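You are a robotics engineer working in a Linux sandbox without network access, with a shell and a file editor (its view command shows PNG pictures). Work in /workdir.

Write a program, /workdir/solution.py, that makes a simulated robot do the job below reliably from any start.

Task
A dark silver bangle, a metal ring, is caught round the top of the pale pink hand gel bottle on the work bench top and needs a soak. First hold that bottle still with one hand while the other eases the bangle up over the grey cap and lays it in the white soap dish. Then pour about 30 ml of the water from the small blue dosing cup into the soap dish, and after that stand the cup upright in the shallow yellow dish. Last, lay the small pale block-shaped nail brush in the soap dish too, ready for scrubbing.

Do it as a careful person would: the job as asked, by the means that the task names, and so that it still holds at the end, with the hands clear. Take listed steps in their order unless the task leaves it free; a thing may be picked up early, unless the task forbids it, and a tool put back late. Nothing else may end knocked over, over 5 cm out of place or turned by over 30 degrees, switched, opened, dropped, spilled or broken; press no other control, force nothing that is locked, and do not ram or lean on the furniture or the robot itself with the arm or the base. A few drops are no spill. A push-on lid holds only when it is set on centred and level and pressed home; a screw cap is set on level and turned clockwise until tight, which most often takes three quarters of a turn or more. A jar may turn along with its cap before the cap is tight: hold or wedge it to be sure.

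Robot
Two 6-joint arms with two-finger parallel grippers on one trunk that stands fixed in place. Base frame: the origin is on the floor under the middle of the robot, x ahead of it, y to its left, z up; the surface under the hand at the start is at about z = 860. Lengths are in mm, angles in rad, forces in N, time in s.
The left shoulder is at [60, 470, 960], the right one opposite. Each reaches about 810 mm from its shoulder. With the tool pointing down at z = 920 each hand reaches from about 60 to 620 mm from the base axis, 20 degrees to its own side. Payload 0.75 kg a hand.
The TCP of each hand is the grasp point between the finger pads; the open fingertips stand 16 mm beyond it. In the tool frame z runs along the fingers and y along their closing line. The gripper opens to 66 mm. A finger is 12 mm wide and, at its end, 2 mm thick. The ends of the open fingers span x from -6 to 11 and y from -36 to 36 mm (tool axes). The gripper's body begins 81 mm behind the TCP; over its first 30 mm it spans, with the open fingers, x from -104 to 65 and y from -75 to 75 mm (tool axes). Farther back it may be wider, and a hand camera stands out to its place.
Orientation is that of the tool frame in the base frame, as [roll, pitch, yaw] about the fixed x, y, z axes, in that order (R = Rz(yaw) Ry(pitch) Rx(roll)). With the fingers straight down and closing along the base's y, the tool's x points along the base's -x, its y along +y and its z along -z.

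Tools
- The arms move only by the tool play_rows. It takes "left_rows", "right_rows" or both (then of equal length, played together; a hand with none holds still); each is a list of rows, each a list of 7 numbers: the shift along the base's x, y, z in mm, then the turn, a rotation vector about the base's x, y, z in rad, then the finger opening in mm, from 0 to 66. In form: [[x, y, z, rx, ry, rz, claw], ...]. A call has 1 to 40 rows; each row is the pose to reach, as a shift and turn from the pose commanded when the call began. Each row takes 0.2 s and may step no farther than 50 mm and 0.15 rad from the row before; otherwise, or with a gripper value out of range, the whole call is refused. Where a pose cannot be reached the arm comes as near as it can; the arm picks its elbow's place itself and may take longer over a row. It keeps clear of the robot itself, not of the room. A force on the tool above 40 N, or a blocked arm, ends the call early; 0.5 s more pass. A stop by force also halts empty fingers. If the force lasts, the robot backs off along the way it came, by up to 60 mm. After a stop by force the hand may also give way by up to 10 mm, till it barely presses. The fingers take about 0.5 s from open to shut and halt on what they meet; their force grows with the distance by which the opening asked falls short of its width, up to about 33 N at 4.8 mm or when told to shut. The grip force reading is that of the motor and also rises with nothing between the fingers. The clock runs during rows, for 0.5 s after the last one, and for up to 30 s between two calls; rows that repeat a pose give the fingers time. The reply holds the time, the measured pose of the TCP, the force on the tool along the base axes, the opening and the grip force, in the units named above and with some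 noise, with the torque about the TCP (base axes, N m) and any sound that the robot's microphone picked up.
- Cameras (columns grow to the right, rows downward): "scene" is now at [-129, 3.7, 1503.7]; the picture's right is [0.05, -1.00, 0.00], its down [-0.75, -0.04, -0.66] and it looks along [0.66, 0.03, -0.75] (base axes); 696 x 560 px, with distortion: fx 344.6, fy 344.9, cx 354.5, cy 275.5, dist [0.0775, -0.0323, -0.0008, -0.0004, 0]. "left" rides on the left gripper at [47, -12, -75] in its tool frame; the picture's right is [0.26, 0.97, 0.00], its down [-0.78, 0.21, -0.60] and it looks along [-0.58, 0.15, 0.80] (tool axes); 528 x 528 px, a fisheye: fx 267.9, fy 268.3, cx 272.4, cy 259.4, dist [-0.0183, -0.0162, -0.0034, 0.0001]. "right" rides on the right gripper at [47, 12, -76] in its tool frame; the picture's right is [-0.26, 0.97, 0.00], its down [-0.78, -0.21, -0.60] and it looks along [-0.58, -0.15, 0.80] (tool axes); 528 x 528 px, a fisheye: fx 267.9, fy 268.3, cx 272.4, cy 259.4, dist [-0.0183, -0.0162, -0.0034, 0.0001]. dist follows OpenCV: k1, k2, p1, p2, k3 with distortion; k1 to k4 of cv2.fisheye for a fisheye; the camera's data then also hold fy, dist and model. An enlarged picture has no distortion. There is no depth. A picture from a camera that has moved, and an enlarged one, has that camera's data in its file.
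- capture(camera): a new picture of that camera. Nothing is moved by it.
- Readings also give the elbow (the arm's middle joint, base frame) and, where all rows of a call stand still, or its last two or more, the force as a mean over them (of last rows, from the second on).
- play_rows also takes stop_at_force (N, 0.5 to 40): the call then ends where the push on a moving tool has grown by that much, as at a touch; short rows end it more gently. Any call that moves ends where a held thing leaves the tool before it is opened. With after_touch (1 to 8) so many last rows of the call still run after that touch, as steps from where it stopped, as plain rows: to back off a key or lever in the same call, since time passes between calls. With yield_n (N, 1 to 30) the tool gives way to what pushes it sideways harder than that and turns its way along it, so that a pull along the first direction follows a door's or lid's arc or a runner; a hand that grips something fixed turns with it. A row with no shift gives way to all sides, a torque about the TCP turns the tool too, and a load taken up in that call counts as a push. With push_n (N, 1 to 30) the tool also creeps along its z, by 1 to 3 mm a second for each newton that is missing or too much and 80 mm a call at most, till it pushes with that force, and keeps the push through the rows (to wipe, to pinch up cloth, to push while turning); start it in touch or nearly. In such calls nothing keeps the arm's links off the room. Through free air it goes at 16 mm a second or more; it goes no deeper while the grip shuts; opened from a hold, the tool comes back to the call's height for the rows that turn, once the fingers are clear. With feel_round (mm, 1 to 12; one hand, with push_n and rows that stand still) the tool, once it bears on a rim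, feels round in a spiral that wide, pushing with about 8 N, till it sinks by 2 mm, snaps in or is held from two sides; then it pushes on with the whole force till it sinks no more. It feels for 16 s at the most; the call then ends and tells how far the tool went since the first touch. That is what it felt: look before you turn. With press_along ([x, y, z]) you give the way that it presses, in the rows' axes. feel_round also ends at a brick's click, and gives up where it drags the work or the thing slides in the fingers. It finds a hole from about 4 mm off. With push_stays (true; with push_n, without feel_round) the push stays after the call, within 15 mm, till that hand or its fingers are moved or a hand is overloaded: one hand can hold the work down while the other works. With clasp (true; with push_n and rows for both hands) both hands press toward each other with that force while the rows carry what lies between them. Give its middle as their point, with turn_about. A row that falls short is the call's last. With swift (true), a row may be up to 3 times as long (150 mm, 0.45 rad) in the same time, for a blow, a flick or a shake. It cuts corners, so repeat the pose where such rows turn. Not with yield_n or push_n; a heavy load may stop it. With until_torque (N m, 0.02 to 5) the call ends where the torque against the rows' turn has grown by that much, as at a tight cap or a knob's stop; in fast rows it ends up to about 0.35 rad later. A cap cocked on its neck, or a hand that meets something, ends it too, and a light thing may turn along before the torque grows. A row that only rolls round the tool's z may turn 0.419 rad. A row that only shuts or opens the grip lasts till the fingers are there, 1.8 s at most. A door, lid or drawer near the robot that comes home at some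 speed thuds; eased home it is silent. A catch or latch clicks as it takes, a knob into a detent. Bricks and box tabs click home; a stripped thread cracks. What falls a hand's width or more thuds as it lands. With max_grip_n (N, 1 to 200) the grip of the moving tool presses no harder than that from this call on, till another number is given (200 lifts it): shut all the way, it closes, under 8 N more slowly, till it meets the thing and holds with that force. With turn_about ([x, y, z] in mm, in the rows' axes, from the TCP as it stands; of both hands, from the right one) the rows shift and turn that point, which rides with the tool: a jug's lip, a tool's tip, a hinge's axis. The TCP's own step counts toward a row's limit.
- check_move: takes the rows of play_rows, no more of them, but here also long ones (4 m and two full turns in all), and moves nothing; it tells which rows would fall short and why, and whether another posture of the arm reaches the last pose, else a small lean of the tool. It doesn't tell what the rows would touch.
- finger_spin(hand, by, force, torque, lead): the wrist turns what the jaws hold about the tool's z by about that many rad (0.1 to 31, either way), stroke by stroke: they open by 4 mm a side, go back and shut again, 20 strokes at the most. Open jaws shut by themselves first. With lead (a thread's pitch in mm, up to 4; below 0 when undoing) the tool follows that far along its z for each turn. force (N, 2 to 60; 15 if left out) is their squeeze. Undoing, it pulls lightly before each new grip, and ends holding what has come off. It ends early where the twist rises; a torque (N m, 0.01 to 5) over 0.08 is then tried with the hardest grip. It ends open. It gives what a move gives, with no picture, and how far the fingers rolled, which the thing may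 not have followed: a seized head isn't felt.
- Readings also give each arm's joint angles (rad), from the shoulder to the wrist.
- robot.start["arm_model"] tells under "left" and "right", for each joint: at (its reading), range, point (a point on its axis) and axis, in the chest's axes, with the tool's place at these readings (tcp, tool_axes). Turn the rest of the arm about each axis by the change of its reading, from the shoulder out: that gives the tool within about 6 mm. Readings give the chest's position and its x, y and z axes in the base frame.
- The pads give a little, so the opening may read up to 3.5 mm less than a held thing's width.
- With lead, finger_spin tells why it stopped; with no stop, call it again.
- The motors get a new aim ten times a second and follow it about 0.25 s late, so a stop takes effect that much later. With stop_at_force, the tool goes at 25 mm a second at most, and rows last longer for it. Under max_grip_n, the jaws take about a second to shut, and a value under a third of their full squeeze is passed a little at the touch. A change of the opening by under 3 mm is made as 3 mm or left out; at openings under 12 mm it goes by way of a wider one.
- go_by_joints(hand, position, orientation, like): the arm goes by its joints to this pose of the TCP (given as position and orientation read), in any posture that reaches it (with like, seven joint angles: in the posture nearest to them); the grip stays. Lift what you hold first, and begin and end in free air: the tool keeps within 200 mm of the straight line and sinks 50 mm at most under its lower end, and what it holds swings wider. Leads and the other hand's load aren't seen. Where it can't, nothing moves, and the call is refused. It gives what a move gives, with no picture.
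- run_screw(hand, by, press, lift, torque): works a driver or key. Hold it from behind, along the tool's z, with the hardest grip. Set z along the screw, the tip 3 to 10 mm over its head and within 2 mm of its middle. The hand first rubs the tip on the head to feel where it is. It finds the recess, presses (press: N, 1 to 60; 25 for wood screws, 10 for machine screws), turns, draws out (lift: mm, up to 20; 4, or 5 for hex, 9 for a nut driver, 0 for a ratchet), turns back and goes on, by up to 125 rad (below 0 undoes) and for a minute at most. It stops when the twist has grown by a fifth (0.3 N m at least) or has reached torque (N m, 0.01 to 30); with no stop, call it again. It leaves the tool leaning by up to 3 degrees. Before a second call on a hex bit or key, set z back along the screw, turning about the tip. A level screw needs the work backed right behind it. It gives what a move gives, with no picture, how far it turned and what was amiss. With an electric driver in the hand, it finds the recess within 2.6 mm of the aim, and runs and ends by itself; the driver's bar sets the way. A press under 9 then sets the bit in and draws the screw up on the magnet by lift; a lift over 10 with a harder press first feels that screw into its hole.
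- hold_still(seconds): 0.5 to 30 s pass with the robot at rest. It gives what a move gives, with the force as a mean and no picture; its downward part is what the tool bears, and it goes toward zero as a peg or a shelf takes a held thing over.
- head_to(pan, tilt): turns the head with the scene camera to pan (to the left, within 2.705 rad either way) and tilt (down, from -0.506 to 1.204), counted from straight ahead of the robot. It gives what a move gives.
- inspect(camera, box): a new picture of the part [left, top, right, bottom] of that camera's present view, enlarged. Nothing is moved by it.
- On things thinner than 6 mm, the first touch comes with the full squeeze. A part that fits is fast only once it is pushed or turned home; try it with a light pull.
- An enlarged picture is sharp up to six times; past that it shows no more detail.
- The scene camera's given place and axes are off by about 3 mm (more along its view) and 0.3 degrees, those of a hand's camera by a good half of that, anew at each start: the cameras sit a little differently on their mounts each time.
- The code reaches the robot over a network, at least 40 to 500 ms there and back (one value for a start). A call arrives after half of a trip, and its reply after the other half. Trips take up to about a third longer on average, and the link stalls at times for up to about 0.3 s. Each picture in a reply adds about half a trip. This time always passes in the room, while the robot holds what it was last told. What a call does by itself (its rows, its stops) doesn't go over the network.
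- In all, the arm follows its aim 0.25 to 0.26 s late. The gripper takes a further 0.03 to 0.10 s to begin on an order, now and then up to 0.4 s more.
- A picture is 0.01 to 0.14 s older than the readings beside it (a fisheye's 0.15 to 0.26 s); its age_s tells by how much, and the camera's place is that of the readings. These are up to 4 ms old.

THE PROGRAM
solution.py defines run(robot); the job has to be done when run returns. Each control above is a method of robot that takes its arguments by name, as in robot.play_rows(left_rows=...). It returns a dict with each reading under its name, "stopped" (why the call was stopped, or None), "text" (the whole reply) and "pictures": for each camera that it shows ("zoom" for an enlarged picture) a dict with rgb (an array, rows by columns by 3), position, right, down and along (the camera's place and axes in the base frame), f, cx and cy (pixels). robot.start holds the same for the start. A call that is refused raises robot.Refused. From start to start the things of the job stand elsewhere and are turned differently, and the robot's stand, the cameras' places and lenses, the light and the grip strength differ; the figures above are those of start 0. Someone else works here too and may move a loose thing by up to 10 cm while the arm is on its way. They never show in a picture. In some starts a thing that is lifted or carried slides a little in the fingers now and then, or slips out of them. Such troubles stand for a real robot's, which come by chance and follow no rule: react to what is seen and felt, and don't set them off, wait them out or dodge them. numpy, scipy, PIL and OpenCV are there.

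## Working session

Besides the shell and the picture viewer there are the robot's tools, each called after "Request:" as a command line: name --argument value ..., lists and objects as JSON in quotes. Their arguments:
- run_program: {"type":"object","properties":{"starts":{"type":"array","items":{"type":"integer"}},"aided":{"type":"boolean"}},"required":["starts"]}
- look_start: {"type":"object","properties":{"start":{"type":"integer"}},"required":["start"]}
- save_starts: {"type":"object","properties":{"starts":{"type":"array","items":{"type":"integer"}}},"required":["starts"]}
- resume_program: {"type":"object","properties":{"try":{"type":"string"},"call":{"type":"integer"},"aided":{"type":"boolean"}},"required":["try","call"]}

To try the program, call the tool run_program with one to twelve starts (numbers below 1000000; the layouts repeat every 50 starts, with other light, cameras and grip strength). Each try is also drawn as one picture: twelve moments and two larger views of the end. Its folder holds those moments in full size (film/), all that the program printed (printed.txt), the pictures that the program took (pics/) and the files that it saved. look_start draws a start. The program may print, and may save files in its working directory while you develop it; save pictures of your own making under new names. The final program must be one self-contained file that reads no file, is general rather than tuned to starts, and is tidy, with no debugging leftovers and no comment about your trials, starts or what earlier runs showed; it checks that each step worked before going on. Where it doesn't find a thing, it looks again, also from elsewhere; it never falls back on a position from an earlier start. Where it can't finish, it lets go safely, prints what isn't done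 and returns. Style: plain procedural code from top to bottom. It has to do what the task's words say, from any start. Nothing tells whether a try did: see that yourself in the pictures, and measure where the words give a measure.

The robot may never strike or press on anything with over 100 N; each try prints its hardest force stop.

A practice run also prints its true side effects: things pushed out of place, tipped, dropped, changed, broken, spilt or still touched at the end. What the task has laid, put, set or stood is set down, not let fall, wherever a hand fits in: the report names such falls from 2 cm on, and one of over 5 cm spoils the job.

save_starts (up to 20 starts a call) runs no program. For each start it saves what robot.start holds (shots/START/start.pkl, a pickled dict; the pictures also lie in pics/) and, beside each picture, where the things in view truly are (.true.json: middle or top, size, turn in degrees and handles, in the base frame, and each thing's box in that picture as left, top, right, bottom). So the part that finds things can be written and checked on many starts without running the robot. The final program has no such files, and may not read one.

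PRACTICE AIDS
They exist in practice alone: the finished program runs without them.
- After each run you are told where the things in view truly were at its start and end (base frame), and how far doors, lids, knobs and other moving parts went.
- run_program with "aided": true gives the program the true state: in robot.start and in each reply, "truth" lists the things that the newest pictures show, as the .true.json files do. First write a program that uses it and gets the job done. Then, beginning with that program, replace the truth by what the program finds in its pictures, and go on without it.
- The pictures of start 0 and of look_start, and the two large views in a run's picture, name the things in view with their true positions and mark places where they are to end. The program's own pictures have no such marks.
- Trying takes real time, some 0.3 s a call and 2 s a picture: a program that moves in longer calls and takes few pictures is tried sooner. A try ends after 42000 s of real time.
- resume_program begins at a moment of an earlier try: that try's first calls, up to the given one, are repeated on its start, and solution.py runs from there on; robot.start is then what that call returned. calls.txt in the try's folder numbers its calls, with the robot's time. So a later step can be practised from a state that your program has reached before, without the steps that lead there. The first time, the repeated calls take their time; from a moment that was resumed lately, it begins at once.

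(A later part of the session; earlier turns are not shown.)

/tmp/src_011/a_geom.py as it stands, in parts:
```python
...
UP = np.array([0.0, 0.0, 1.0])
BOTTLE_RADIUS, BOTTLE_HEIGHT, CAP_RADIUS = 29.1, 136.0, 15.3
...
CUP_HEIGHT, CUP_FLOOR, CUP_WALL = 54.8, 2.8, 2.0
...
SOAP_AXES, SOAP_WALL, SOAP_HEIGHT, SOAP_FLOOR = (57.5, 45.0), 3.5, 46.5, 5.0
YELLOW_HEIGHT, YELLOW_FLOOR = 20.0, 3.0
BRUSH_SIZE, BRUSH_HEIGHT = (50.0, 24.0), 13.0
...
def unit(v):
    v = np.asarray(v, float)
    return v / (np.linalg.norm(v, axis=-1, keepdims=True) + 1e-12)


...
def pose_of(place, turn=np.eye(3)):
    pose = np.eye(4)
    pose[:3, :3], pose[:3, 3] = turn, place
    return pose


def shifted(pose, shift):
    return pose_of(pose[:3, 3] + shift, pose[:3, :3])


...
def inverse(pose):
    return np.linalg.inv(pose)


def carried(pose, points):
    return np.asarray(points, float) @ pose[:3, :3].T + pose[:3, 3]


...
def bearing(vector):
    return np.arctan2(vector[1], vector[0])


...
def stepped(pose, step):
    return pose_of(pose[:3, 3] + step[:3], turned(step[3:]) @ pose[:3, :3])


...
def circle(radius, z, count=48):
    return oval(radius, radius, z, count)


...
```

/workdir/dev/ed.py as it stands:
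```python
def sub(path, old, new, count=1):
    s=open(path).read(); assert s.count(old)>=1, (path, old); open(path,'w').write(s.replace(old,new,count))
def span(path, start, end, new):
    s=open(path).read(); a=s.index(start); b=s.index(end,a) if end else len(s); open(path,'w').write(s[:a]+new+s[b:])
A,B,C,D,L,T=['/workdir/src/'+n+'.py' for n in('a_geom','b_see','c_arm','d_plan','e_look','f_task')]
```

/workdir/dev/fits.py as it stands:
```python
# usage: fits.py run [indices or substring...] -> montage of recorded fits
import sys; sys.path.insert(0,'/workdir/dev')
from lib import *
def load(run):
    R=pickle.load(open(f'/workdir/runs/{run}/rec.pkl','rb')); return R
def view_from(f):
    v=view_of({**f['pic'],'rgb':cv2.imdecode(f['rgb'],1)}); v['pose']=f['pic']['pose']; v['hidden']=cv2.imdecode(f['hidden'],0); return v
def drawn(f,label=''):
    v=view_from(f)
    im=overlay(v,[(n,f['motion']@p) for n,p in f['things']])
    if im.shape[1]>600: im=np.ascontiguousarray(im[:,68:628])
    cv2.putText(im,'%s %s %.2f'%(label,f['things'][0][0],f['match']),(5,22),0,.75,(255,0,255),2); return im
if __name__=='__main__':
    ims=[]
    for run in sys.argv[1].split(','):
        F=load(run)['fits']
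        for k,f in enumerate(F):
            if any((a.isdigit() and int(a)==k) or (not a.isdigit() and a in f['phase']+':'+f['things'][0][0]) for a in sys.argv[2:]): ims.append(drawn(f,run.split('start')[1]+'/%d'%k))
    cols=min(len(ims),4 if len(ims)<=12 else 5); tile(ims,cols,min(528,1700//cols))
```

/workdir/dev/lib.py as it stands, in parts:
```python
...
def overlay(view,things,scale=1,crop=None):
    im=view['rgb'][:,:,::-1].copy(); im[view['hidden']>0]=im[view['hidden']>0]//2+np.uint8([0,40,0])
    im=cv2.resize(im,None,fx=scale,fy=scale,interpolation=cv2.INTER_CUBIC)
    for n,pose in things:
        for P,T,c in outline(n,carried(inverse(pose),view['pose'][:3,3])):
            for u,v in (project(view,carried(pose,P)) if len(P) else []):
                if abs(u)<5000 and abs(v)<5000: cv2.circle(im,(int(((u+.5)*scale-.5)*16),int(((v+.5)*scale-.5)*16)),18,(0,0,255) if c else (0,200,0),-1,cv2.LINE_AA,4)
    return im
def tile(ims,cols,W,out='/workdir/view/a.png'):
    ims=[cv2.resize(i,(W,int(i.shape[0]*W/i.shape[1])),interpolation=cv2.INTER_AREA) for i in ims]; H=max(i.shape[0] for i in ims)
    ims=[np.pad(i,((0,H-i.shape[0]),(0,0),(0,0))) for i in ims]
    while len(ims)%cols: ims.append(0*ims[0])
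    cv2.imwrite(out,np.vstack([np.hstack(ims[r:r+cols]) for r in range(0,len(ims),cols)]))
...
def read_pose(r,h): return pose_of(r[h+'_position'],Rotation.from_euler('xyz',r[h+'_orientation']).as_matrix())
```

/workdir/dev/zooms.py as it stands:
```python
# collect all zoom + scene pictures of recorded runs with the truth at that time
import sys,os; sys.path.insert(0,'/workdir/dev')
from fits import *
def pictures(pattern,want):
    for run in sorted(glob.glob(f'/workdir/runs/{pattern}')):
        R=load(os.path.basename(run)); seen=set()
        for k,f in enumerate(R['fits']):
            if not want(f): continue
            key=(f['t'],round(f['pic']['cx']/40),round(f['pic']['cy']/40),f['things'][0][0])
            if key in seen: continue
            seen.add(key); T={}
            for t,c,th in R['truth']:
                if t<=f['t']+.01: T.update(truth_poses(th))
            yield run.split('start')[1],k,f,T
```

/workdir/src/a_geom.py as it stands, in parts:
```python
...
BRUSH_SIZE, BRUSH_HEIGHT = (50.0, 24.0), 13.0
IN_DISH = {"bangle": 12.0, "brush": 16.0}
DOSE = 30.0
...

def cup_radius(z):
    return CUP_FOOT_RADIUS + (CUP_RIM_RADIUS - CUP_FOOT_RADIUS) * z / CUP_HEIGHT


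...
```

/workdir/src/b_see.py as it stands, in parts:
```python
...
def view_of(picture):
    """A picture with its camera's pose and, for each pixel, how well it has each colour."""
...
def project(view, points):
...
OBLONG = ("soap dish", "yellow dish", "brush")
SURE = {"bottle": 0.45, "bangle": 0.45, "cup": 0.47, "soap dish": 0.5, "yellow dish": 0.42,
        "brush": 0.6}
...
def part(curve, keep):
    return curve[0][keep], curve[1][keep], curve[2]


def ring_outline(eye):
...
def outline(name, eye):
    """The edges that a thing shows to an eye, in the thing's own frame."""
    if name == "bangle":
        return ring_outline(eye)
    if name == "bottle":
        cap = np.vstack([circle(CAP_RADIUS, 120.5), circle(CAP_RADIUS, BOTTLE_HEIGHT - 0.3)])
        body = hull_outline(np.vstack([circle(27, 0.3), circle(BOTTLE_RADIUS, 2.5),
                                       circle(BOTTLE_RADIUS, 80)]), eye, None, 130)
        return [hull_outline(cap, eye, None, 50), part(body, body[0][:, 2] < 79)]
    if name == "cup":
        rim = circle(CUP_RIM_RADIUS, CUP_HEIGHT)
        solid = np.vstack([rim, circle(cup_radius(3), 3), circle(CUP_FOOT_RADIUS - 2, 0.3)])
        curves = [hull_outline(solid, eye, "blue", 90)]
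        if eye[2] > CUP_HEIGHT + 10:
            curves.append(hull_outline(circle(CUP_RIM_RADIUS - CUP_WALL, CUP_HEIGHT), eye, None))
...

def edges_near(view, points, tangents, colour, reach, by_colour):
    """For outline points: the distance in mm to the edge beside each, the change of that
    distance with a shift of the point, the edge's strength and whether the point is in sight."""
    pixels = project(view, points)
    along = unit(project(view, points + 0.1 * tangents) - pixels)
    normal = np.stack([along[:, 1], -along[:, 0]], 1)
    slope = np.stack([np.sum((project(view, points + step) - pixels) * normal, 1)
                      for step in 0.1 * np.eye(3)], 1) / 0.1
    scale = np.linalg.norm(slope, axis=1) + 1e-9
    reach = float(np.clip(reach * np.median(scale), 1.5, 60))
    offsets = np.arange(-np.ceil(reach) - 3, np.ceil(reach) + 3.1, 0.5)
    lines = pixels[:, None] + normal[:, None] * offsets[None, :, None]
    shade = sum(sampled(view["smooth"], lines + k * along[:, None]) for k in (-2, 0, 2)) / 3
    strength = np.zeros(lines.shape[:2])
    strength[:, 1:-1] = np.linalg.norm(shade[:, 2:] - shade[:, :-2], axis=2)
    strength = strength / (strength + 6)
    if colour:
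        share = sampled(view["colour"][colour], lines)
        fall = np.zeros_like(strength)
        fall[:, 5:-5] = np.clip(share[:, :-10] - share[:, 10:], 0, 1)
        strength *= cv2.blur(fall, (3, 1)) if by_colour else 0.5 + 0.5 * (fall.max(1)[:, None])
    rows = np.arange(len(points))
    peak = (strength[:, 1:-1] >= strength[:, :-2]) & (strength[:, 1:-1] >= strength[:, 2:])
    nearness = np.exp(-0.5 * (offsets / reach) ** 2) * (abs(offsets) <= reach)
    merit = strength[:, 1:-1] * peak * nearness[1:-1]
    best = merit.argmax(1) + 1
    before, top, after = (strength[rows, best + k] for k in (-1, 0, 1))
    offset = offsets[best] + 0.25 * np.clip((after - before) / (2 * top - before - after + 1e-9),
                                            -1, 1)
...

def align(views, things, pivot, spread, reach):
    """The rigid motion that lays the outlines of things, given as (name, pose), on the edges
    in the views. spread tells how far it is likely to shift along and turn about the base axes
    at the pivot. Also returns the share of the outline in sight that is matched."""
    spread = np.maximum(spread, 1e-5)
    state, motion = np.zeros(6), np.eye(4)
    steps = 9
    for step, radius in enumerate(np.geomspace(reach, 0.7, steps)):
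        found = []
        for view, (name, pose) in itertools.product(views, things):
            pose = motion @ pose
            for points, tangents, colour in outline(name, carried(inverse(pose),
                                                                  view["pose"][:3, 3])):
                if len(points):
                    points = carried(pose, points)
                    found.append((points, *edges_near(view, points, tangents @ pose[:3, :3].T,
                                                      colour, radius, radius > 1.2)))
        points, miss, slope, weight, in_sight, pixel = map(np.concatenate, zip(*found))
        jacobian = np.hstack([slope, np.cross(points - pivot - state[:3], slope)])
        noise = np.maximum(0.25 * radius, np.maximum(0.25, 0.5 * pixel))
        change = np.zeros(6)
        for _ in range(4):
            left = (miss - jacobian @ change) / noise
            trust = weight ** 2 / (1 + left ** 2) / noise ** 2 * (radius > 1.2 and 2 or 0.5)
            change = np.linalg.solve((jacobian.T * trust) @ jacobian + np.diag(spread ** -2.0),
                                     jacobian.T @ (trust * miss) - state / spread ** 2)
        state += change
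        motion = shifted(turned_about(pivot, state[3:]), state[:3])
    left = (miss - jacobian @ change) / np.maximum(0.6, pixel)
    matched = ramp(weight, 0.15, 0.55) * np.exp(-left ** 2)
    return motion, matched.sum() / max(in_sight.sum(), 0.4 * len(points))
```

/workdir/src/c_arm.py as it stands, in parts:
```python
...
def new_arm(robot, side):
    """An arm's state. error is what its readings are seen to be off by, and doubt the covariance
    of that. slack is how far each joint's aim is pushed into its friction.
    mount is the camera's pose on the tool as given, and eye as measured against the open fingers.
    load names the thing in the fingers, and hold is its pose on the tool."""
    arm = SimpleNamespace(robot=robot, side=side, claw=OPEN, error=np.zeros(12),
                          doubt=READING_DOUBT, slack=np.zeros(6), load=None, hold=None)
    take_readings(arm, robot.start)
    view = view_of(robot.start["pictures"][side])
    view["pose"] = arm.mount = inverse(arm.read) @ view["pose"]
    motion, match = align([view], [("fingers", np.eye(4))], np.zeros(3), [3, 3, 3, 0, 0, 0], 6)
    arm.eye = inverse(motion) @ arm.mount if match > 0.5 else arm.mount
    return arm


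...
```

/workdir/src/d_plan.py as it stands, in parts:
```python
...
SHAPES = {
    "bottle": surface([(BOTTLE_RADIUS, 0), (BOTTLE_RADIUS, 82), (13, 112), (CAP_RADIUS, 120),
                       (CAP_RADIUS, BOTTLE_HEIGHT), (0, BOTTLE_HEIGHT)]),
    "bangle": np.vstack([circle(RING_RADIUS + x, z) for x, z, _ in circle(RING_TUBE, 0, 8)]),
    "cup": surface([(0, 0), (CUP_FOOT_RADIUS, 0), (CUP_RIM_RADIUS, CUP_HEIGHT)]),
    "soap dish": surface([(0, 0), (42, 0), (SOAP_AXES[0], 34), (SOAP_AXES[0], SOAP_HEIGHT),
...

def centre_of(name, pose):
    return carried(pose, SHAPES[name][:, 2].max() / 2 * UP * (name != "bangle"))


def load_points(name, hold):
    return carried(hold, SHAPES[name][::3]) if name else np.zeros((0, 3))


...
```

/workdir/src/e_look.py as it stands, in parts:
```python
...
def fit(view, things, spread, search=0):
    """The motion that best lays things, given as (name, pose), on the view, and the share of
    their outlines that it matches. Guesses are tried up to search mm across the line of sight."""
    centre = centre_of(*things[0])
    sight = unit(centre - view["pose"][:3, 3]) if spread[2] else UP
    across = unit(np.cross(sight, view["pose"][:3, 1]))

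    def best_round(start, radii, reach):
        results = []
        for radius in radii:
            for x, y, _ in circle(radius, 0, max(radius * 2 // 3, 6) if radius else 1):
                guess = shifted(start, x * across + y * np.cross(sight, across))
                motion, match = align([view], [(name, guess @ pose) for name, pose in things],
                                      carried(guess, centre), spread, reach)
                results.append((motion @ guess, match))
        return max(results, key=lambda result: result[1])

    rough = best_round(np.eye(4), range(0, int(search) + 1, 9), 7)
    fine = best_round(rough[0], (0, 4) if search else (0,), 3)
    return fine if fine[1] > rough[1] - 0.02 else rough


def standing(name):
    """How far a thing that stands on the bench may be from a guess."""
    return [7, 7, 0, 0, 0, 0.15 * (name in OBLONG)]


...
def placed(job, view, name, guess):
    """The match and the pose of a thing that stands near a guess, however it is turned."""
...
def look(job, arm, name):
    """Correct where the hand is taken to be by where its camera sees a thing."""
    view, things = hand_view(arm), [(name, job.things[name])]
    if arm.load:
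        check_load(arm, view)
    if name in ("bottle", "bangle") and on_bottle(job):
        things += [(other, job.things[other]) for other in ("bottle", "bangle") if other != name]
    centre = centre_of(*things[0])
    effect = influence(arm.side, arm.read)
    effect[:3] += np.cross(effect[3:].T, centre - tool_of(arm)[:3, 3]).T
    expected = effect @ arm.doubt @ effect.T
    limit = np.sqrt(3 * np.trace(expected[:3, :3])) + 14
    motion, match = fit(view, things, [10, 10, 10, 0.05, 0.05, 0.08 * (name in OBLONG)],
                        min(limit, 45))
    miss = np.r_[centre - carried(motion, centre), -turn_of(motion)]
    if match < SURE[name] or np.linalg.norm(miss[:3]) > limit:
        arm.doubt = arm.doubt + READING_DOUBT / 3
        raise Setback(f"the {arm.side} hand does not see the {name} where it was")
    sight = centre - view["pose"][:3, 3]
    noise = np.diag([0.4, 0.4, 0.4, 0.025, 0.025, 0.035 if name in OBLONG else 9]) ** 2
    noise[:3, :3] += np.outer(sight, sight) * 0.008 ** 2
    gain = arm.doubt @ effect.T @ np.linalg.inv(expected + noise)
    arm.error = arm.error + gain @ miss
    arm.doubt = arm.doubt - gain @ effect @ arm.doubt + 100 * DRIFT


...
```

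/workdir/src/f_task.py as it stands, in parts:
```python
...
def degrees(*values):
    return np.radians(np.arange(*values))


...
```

View /workdir/view/a.png

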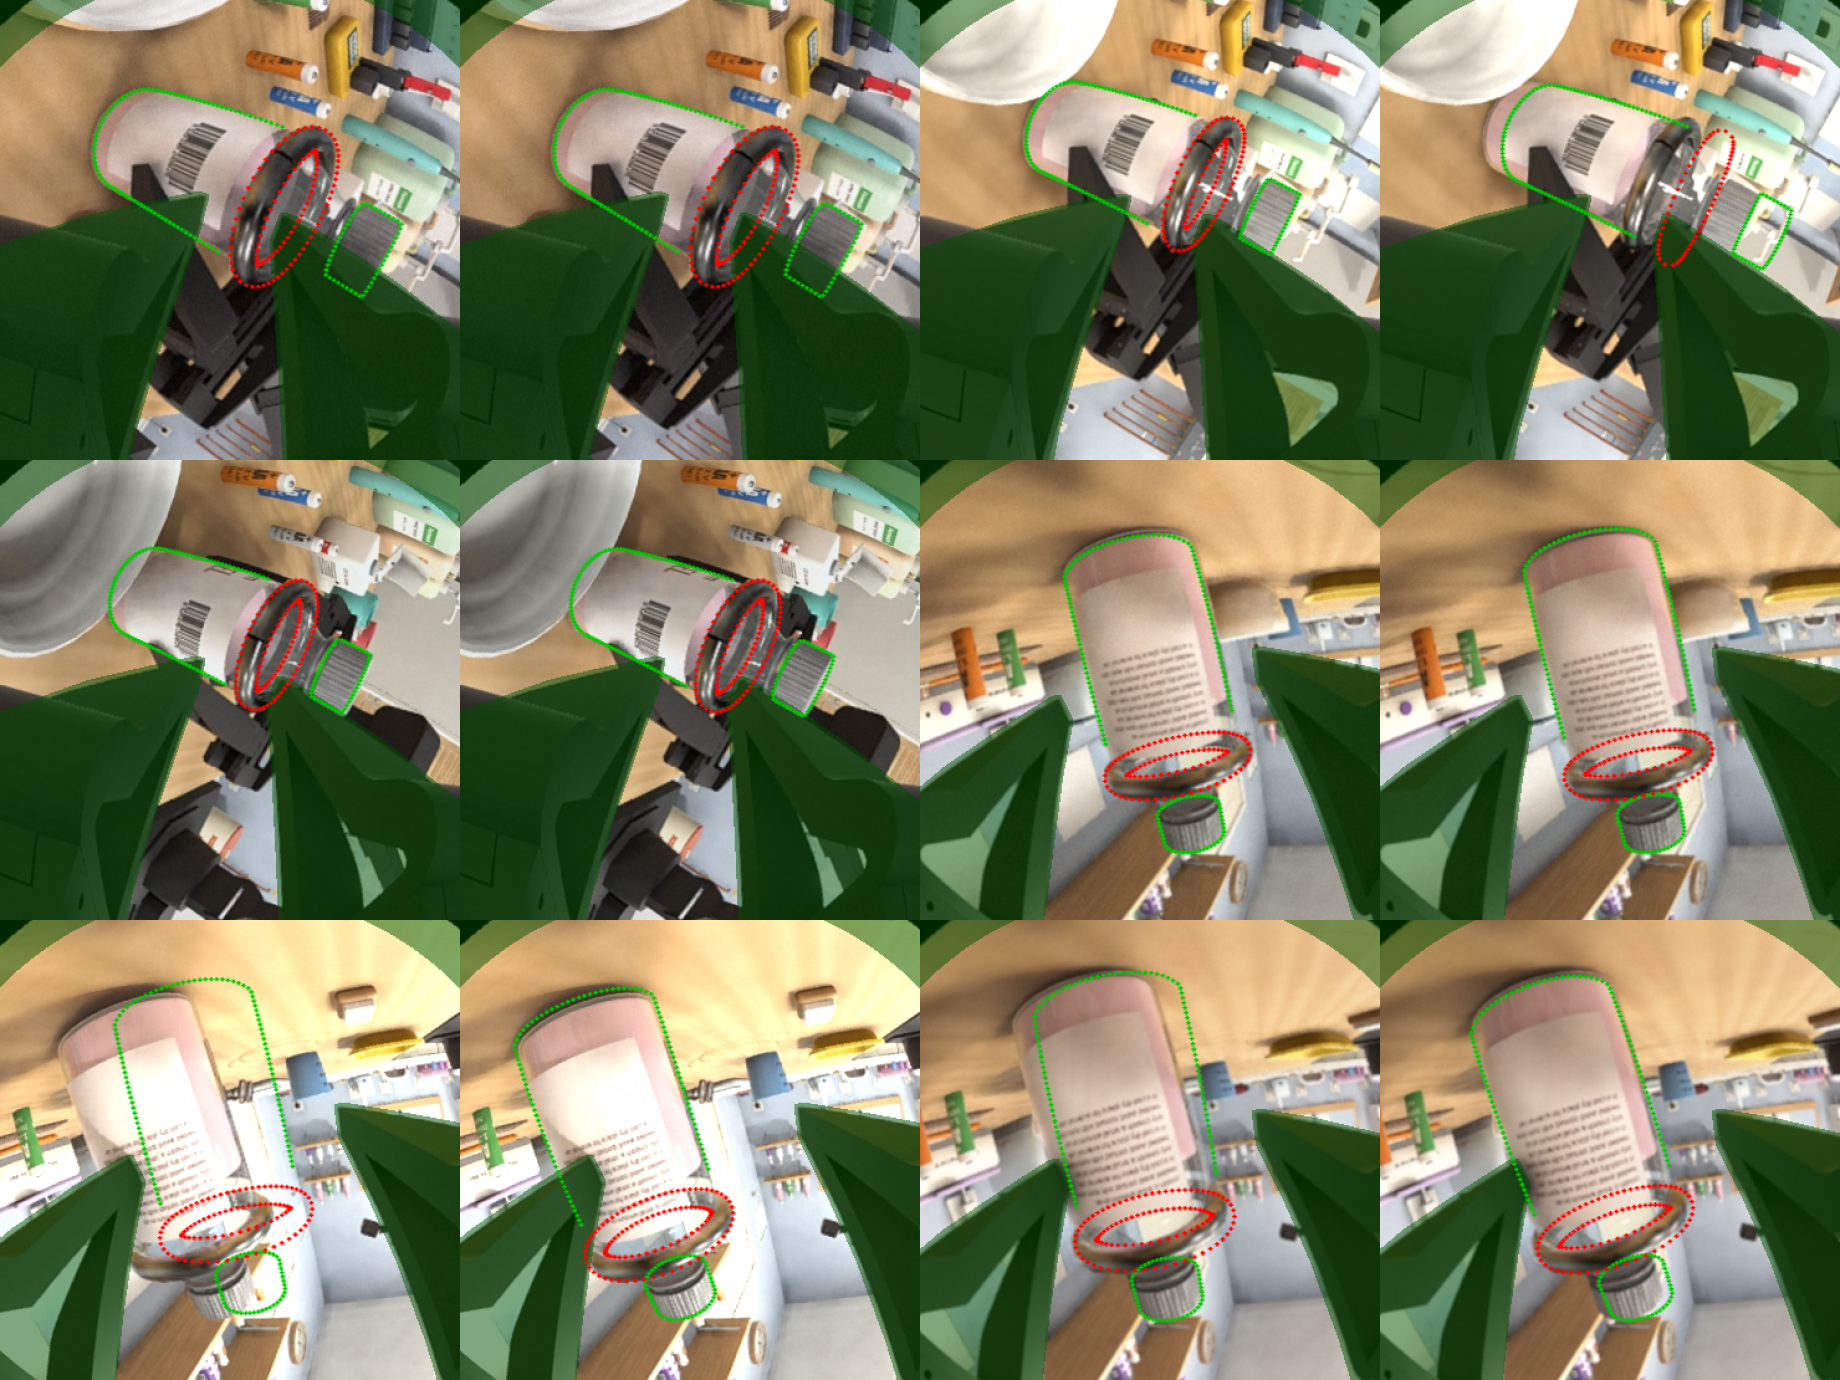

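```bash
cd /workdir; python3 - <<'E'
import sys; sys.path.insert(0,'dev')
from ed import *
sub(B,'''at the pivot. Also returns the share of the outline in sight that is matched."""''','''at the pivot. Also returns the share of the outlines in sight that is matched."""''')
sub(B,'''def align(views, things,''','''def align(view, things,''')
sub(B,'''    in the views. spread''','''    in a view. spread''')
span(B,'''    steps = 9
''','''        jacobian = np.hstack([slope''','''    for radius in np.geomspace(reach, 0.7, 9):
        found = []
        for number, (name, pose) in enumerate(things):
            pose = motion @ pose
            eye = carried(inverse(pose), view["pose"][:3, 3])
            for points, tangents, colour in outline(name, eye):
                if len(points):
                    points, tangents = carried(pose, points), tangents @ pose[:3, :3].T
                    found.append((points, np.full(len(points), number),
                                  *edges_near(view, points, tangents, colour, radius)))
        points, owner, miss, slope, weight, in_sight, pixel = map(np.concatenate, zip(*found))
''')
sub(B,"def edges_near(view, points, tangents, colour, reach, by_colour):","def edges_near(view, points, tangents, colour, radius):")
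sub(B,"reach = float(np.clip(reach * np.median(scale), 1.5, 60))","reach = float(np.clip(radius * np.median(scale), 1.5, 60))")
sub(B,"if by_colour else 0.5 + 0.5 * (fall.max(1)[:, None])","if radius > 1.2 else 0.5 + 0.5 * fall.max(1)[:, None]")
sub(B,"(radius > 1.2 and 2 or 0.5)","(2 if radius > 1.2 else 0.5)")
sub(B,'''    return motion, matched.sum() / max(in_sight.sum(), 0.4 * len(points))''','''    shares = np.bincount(owner, matched) / np.maximum(np.bincount(owner, in_sight),
                                                      0.4 * np.bincount(owner))
    return motion, np.prod(shares) ** (1 / len(shares))''')
sub(B,'''    if name == "bangle":
        return ring_outline(eye)
''','''    if name == "bangle":
        return ring_outline(eye)
    if name == "front of bangle":
        return [part(curve, curve[0][:, :2] @ unit(eye[:2]) > -8) for curve in ring_outline(eye)]
''')
sub(C,"align([view], [(","align(view, [(")
sub(L,"align([view], [(","align(view, [(")
E
cat > dev/margin.py <<'E'
import sys; sys.path.insert(0,'/workdir/dev')
from fits import *
import collections
D=pickle.load(open('/workdir/dev/err.pkl','rb'))
def locks(v,things,spread,radii=(0,9,18,27)):
    c=centre_of(*things[0]) if things[0][0] in SHAPES else things[0][1][:3,3]; s=unit(c-v['pose'][:3,3]); a=unit(np.cross(s,v['pose'][:3,1])); out=[]
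    for r in radii:
        for x,y,_ in circle(r,0,max(r*2//3,6) if r else 1):
            g=pose_of(x*a+y*np.cross(s,a)); m,q=align(v,[(n,g@p) for n,p in things],carried(g,c),spread,7); d=carried(m@g,c)-c; out.append((q,np.linalg.norm(d-s*(d@s)),d@s))
    return np.array(out)
def one(key):
    F=load(key[0])['fits']; out=[]; n=0; last=None
    for d in D[key]:
        if d['name'] not in('bottle','bangle'): continue
        n+=1
        if n>(2 if d['name']=='bottle' else 3) or (n==2 and d['name']=='bottle' and key[0][-3:] in('123','106')): continue
        f=F[d['k']]; v=view_from(f); true=stepped(d['read'],d['meas']); mount=MOUNT[key[1]]; v['pose']=true@mount; row=[]
        for variant in VARIANTS:
            L=locks(v,[(variant.get(nm,nm),p) for nm,p in f['things']],f['spread']); near=L[:,1]<4
            row+=[L[near,0].max(),L[~near,0].max(),abs(L[near][L[near,0].argmax(),2])]
        out.append((d['name']+str(n),key[0][-3:],row))
    return out
st=pickle.load(open('/workdir/shots/0/start.pkl','rb')); MOUNT={h:inverse(read_pose(st,h))@view_of(st['pictures'][h])['pose'] for h in('left','right')}
VARIANTS=[{},{'bangle':'front of bangle'}]
if __name__=='__main__':
    from multiprocessing import Pool
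    S=collections.defaultdict(list)
    for k,run,row in sum(Pool(2).map(one,list(D)),[]): S[k].append(row)
    for k,a in S.items():
        a=np.array(a); print(k,len(a),*['| true %.2f/%.2f false %.2f/%.2f margin min %.2f med %.2f depth %.1f'%(a[:,i].min(),np.median(a[:,i]),np.median(a[:,i+1]),a[:,i+1].max(),(a[:,i]-a[:,i+1]).min(),np.median(a[:,i]-a[:,i+1]),a[:,i+2].max()) for i in range(0,a.shape[1],3)])
E
export OMP_NUM_THREADS=1 OPENBLAS_NUM_THREADS=1; time python3 dev/margin.py
```

```text
bottle1 16 | true 0.60/0.63 false 0.35/0.41 margin min 0.19 med 0.28 depth 0.8 | true 0.69/0.73 false 0.40/0.48 margin min 0.25 med 0.34 depth 1.6
bottle2 14 | true 0.36/0.45 false 0.40/0.45 margin min -0.02 med 0.05 depth 4.1 | true 0.47/0.61 false 0.41/0.45 margin min 0.02 med 0.19 depth 4.1
bangle1 14 | true 0.59/0.63 false 0.43/0.47 margin min 0.15 med 0.20 depth 0.2 | true 0.69/0.73 false 0.41/0.47 margin min 0.24 med 0.32 depth 0.9
bangle2 14 | true 0.50/0.56 false 0.39/0.47 margin min 0.10 med 0.16 depth 6.3 | true 0.56/0.65 false 0.43/0.51 margin min 0.08 med 0.21 depth 6.3
bangle3 14 | true 0.55/0.63 false 0.43/0.50 margin min 0.06 med 0.20 depth 0.1 | true 0.66/0.70 false 0.45/0.55 margin min 0.12 med 0.25 depth 0.3
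real	1m18.195s
user	2m24.431s
sys	0m0.555s
```

```bash
cd /workdir; python3 - <<'E'
import sys; sys.path.insert(0,'dev')
from ed import *
span(D,'def centre_of','def load_points','')
sub(A,'''def cup_radius(z):''','''def centre_of(name, pose):
    return carried(pose, HEIGHTS.get(name, 0) / 2 * UP)


def cup_radius(z):''')
sub(A,'''IN_DISH = {''','''HEIGHTS = {"bottle": BOTTLE_HEIGHT, "cup": CUP_HEIGHT, "soap dish": SOAP_HEIGHT,
           "yellow dish": YELLOW_HEIGHT, "brush": BRUSH_HEIGHT}
IN_DISH = {''')
sub(B,'"bottle": 0.45, "bangle": 0.45,','"bottle": 0.42, "bangle": 0.42,')
sub(L,'''        things += [(other, job.things[other]) for other in ("bottle", "bangle") if other != name]
''','''        things = [("front of bangle", job.things["bangle"]), ("bottle", job.things["bottle"])]
        things = things[::-1] if name == "bottle" else things
''')
sub(L,'''        return max(results, key=lambda result: result[1])
''','''        return max(results, key=merit)
''')
sub(L,'''    def best_round(start''','''    def merit(result):
        distance = np.linalg.norm(carried(result[0], centre) - centre)
        return result[1] - 0.08 * (distance / max(search, 18)) ** 2

    def best_round(start''')
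sub(L,"return fine if fine[1] > rough[1] - 0.02 else rough","return fine if merit(fine) > merit(rough) - 0.02 else rough")
E
cat > dev/resurvey.py <<'E'
import sys; sys.path.insert(0,'/workdir/dev')
from zooms import *
import collections
def one(pattern):
    out=[]
    for run,k,f,T in pictures(pattern,lambda f:f['phase'].endswith('seen_from_head') and f['pic']['f']>1000):
        if run=='121' and k>100 or run in('123','131') and k>20: continue
        n,g=f['things'][0]; v=view_from(f); job=SimpleNamespace(things={} if f['t']<12 else T); t=time.time()
        s,p=placed(job,v,n,g); d=np.hypot(*(p[:2,3]-T[n][:2,3])) if p is not None else 999
        yaw=abs((np.degrees(bearing(p[:,0])-bearing(T[n][:,0]))+90)%180-90) if n in OBLONG and p is not None else 0
        out.append((n,run,k,s,d,yaw,np.hypot(*(g[:2,3]-T[n][:2,3])),time.time()-t))
    return out
if __name__=='__main__':
    from multiprocessing import Pool
    S=collections.defaultdict(list)
    for r in sum(Pool(2).map(one,[os.path.basename(r) for r in sorted(glob.glob('/workdir/runs/011_*'))]),[]):
        S[r[0],r[6]<45].append(r[3:])
        if r[6]<45 and (r[4]>8 or r[5]>6): print(r[:3],np.round(r[3:],2))
    for k,a in sorted(S.items()):
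        a=np.array(a); print(k,len(a),'match %.2f %.2f %.2f  d %.1f/%.1f yaw %.1f guess off %.0f time %.1f/%.1f'%(a[:,0].min(),np.median(a[:,0]),a[:,0].max(),np.median(a[:,1]),a[:,1].max(),a[:,2].max(),a[:,3].max(),np.median(a[:,4]),a[:,4].max()))
E
export OMP_NUM_THREADS=1 OPENBLAS_NUM_THREADS=1; time python3 dev/replay.py | awk '!/^\(/ || $NF!="" ' | grep -E "^[a-z]|, 0\)|ease" ; time python3 dev/resurvey.py
```

```text
('soak_ease_off2', '101', 9, 1) [ 0.68  0.59  2.09 21.17  4.39  0.71]
('soak_ease_off2', '106', 37, 1) [ 0.63  0.56  1.03 20.7   5.31  0.67]
('soak_lay_in_s1', '106', 41, 0) [ 0.21  0.94 11.61 30.39 58.33  0.56]
('soak_ease_off2', '114', 9, 1) [ 0.67  0.53  1.27 20.7   5.06  0.73]
('soak_ease_off2', '137', 9, 1) [ 0.6   0.52  3.45 20.82  4.01  0.7 ]
soak_hold_bot1   n 16 match min 0.71 med 0.75 (old 0.65) miss 9/24 search 44 rest 2.8/4.8  1.8s
soak_hold_bot2   n 16 match min 0.52 med 0.64 (old 0.54) miss 7/18 search 27 rest 2.3/5.4  1.1s
lay_btake_bru1   n 14 match min 0.87 med 0.97 (old 0.96) miss 5/14 search 29 rest 0.7/3.5  0.4s
lay_btake_bru2   n 14 match min 0.92 med 0.98 (old 0.97) miss 3/11 search 21 rest 0.4/1.4  0.2s
lay_blay_in_s1   n 14 match min 0.88 med 0.93 (old 0.92) miss 6/9 search 28 rest 1.1/3.1  0.6s
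lay_blay_in_s2   n 14 match min 0.81 med 0.92 (old 0.92) miss 2/5 search 21 rest 0.4/1.3  0.3s
lay_blay_in_s3   n  3 match min 0.84 med 0.92 (old 0.93) miss 1/1 search 19 rest 0.5/0.6  0.3s
soak_ease_off1   n 14 match min 0.69 med 0.73 (old 0.62) miss 13/18 search 44 rest 0.7/2.3  1.8s
soak_ease_off2   n 14 match min 0.60 med 0.67 (old 0.57) miss 3/9 search 21 rest 1.7/5.3  0.7s
soak_ease_off3   n 14 match min 0.66 med 0.71 (old 0.63) miss 2/4 search 19 rest 0.4/1.1  0.7s
soak_lay_in_s1   n 14 match min 0.21 med 0.93 (old 0.93) miss 9/13 search 30 rest 1.7/58.3  0.6s
soak_lay_in_s2   n 14 match min 0.78 med 0.85 (old 0.85) miss 3/7 search 21 rest 0.5/3.0  0.4s
pour_take_cup1   n 14 match min 0.60 med 0.68 (old 0.63) miss 5/13 search 28 rest 1.5/8.0  0.6s
pour_take_cup2   n 14 match min 0.67 med 0.78 (old 0.74) miss 4/10 search 25 rest 1.0/4.9  0.4s
pour_pour1       n 14 match min 0.91 med 0.93 (old 0.93) miss 4/6 search 28 rest 0.7/2.7  0.6s
pour_pour2       n 14 match min 0.87 med 0.94 (old 0.94) miss 2/4 search 21 rest 0.5/2.4  0.4s
standstand_cu1   n 14 match min 0.89 med 0.98 (old 0.97) miss 3/6 search 29 rest 0.3/4.5  0.4s
standstand_cu2   n 14 match min 0.83 med 0.92 (old 0.92) miss 2/4 search 22 rest 0.2/1.2  0.3s
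soak_lay_in_s3   n  4 match min 0.79 med 0.82 (old 0.82) miss 2/3 search 21 rest 0.4/0.7  0.4s
pour_pour3       n 26 match min 0.80 med 0.93 (old 0.92) miss 2/5 search 20 rest 0.8/3.1  0.4s
soak_hold_bot3   n 24 match min 0.46 med 0.67 (old 0.59) miss 2/7 search 21 rest 2.8/36.3  0.7s
standstand_cu3   n  1 match min 0.82 med 0.82 (old 0.81) miss 1/1 search 19 rest 0.1/0.1  0.3s
('bottle', '101', 0) [ 0.77  8.15  0.   14.14  0.64]
('soap dish', '101', 1) [0.66 9.78 1.22 8.94 0.58]
('cup', '101', 3) [ 0.8  11.32  0.   12.53  0.67]
('yellow dish', '101', 4) [0.93 8.74 0.3  9.43 0.44]
('soap dish', '101', 17) [ 0.64 10.21  0.28  8.94  0.61]
('cup', '101', 25) [ 0.8  11.33  0.   12.53  0.65]
('yellow dish', '101', 44) [ 0.94  8.79  0.32 11.18  0.41]
('soap dish', '101', 47) [ 0.66 10.33  0.15  8.94  0.59]
('soap dish', '101', 59) [ 0.67 10.34  0.94 18.44  1.21]
('bottle', '106', 0) [0.67 8.75 0.   8.   0.61]
('soap dish', '106', 1) [0.63 9.42 3.4  7.62 0.58]
('bottle', '106', 14) [0.67 8.67 0.   8.   0.6 ]
('bottle', '106', 28) [0.66 8.89 0.   9.22 0.61]
('soap dish', '106', 29) [0.63 9.43 3.46 7.62 0.59]
('soap dish', '106', 43) [ 0.64  9.38  3.23 10.63  0.58]
('bottle', '106', 56) [0.72 8.84 0.   8.25 0.62]
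('bottle', '137', 17) [0.55 9.93 0.   3.61 0.64]
('bottle', np.True_) 29 match 0.55 0.81 0.89  d 3.8/9.9 yaw 0.0 guess off 22 time 0.6/0.7
('brush', np.False_) 5 match 0.34 0.35 0.37  d 314.8/336.2 yaw 85.9 guess off 338 time 2.0/2.1
('brush', np.True_) 22 match 0.78 0.84 0.96  d 3.4/7.3 yaw 0.8 guess off 7 time 0.4/0.4
('cup', np.True_) 32 match 0.54 0.77 0.83  d 4.5/11.3 yaw 0.0 guess off 13 time 0.6/0.7
('soap dish', np.False_) 17 match 0.25 0.33 0.36  d 178.7/482.0 yaw 87.5 guess off 470 time 3.4/3.8
('soap dish', np.True_) 51 match 0.59 0.67 0.75  d 4.6/10.3 yaw 5.0 guess off 18 time 0.6/1.7
('yellow dish', np.True_) 22 match 0.54 0.66 0.94  d 4.4/8.8 yaw 0.6 guess off 11 time 0.4/0.4
real	1m39.638s
user	3m14.559s
sys	0m0.434s

real	1m31.571s
user	2m40.010s
sys	0m0.455s
```

```bash
cd /workdir; python3 - <<'E'
import sys; sys.path.insert(0,'dev')
from zooms import *
ims=[]
for run,k,f,T in pictures('011_*',lambda f:f['phase'].endswith('seen_from_head') and f['things'][0][0]=='bottle'):
    if (run,k) not in (('137',17),('137',0),('108',0),('113',0),('113',17),('140',0)): continue
    v=view_from(f); s,p=placed(SimpleNamespace(things={}),v,'bottle',f['things'][0][1]); print(run,k,round(s,2),(p-T['bottle'])[:3,3],(f['things'][0][1]-T['bottle'])[:3,3])
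    im=overlay(v,[('bottle',p)]); u=project(v,centre_of('bottle',p))[0].astype(int); im=np.ascontiguousarray(im[max(u[1]-200,0):u[1]+200,u[0]-150:u[0]+150]); cv2.putText(im,'%s/%d %.2f'%(run,k,s),(5,20),0,.7,(255,0,255),2); ims.append(im)
tile(ims,6,300)
E
```

```text
108 0 0.82 [-2.28  1.27  0.  ] [-8.  2.  0.]
113 0 0.85 [-5.53  0.03  0.  ] [-22.   2.   0.]
137 0 0.72 [4.76 1.93 0.  ] [0. 2. 0.]
137 17 0.55 [-7.25  6.78 -0.  ] [-3.  2.  0.]
140 0 0.77 [-1.24 -4.95  0.  ] [-20.  -2.   0.]
```

View /workdir/view/a.png

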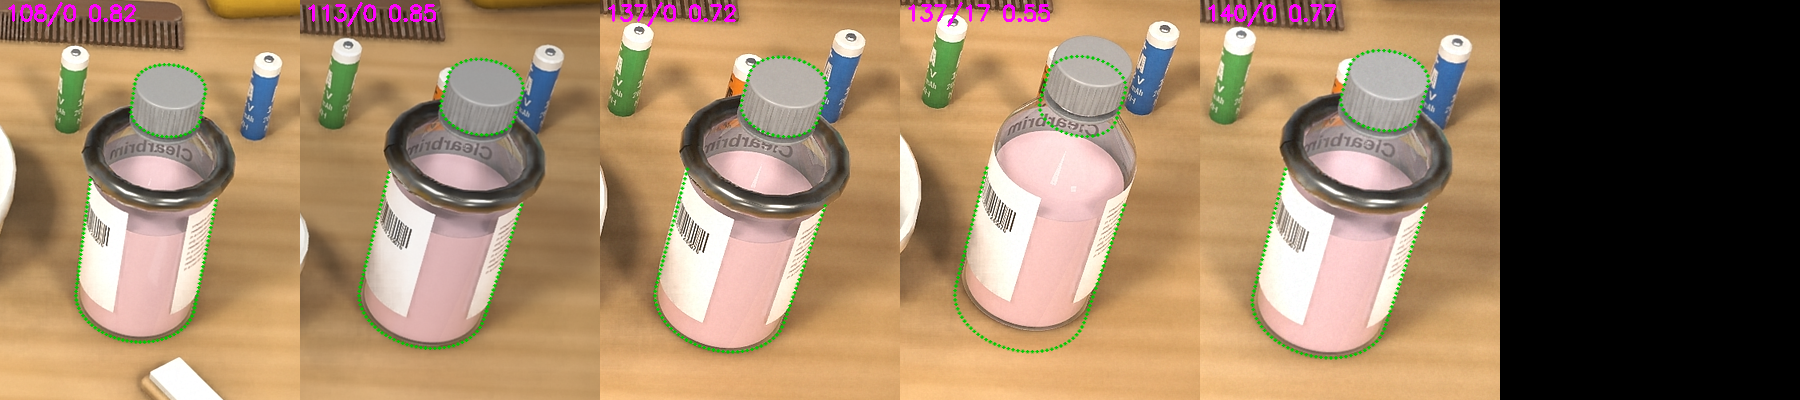

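```bash
cd /workdir; python3 - <<'E'
import sys; sys.path.insert(0,'dev')
from zooms import *
for run,k,f,T in pictures('011_start137',lambda f:f['phase'].endswith('seen_from_head') and f['things'][0][0]=='bottle'):
    if k!=17: continue
    v=view_from(f); t=T['bottle']
    for reach in (7,3):
      for dx in range(-10,16,3):
        g=shifted(t,[dx,2-.3*(dx-5),0]); m,s=align(v,[('bottle',g)],centre_of('bottle',g),standing('bottle'),reach); print(reach,dx,(m@g-t)[:2,3],round(s,2))
E
```

```text
7 -10 [-7.2   6.77] 0.57
7 -7 [-2.2  5. ] 0.52
7 -4 [7.15 1.23] 0.52
7 -1 [7.26 1.38] 0.49
7 2 [7.18 1.26] 0.51
7 5 [7.17 1.23] 0.52
7 8 [7.27 1.41] 0.49
7 11 [7.17 1.23] 0.52
7 14 [7.17 1.23] 0.52
3 -10 [-7.2   6.77] 0.57
3 -7 [-7.18  6.76] 0.57
3 -4 [-2.23  5.02] 0.52
3 -1 [4.   3.14] 0.57
3 2 [4.76 2.15] 0.73
3 5 [4.79 2.14] 0.74
3 8 [7.14 1.16] 0.54
3 11 [7.15 1.17] 0.53
3 14 [7.14 1.16] 0.53
```

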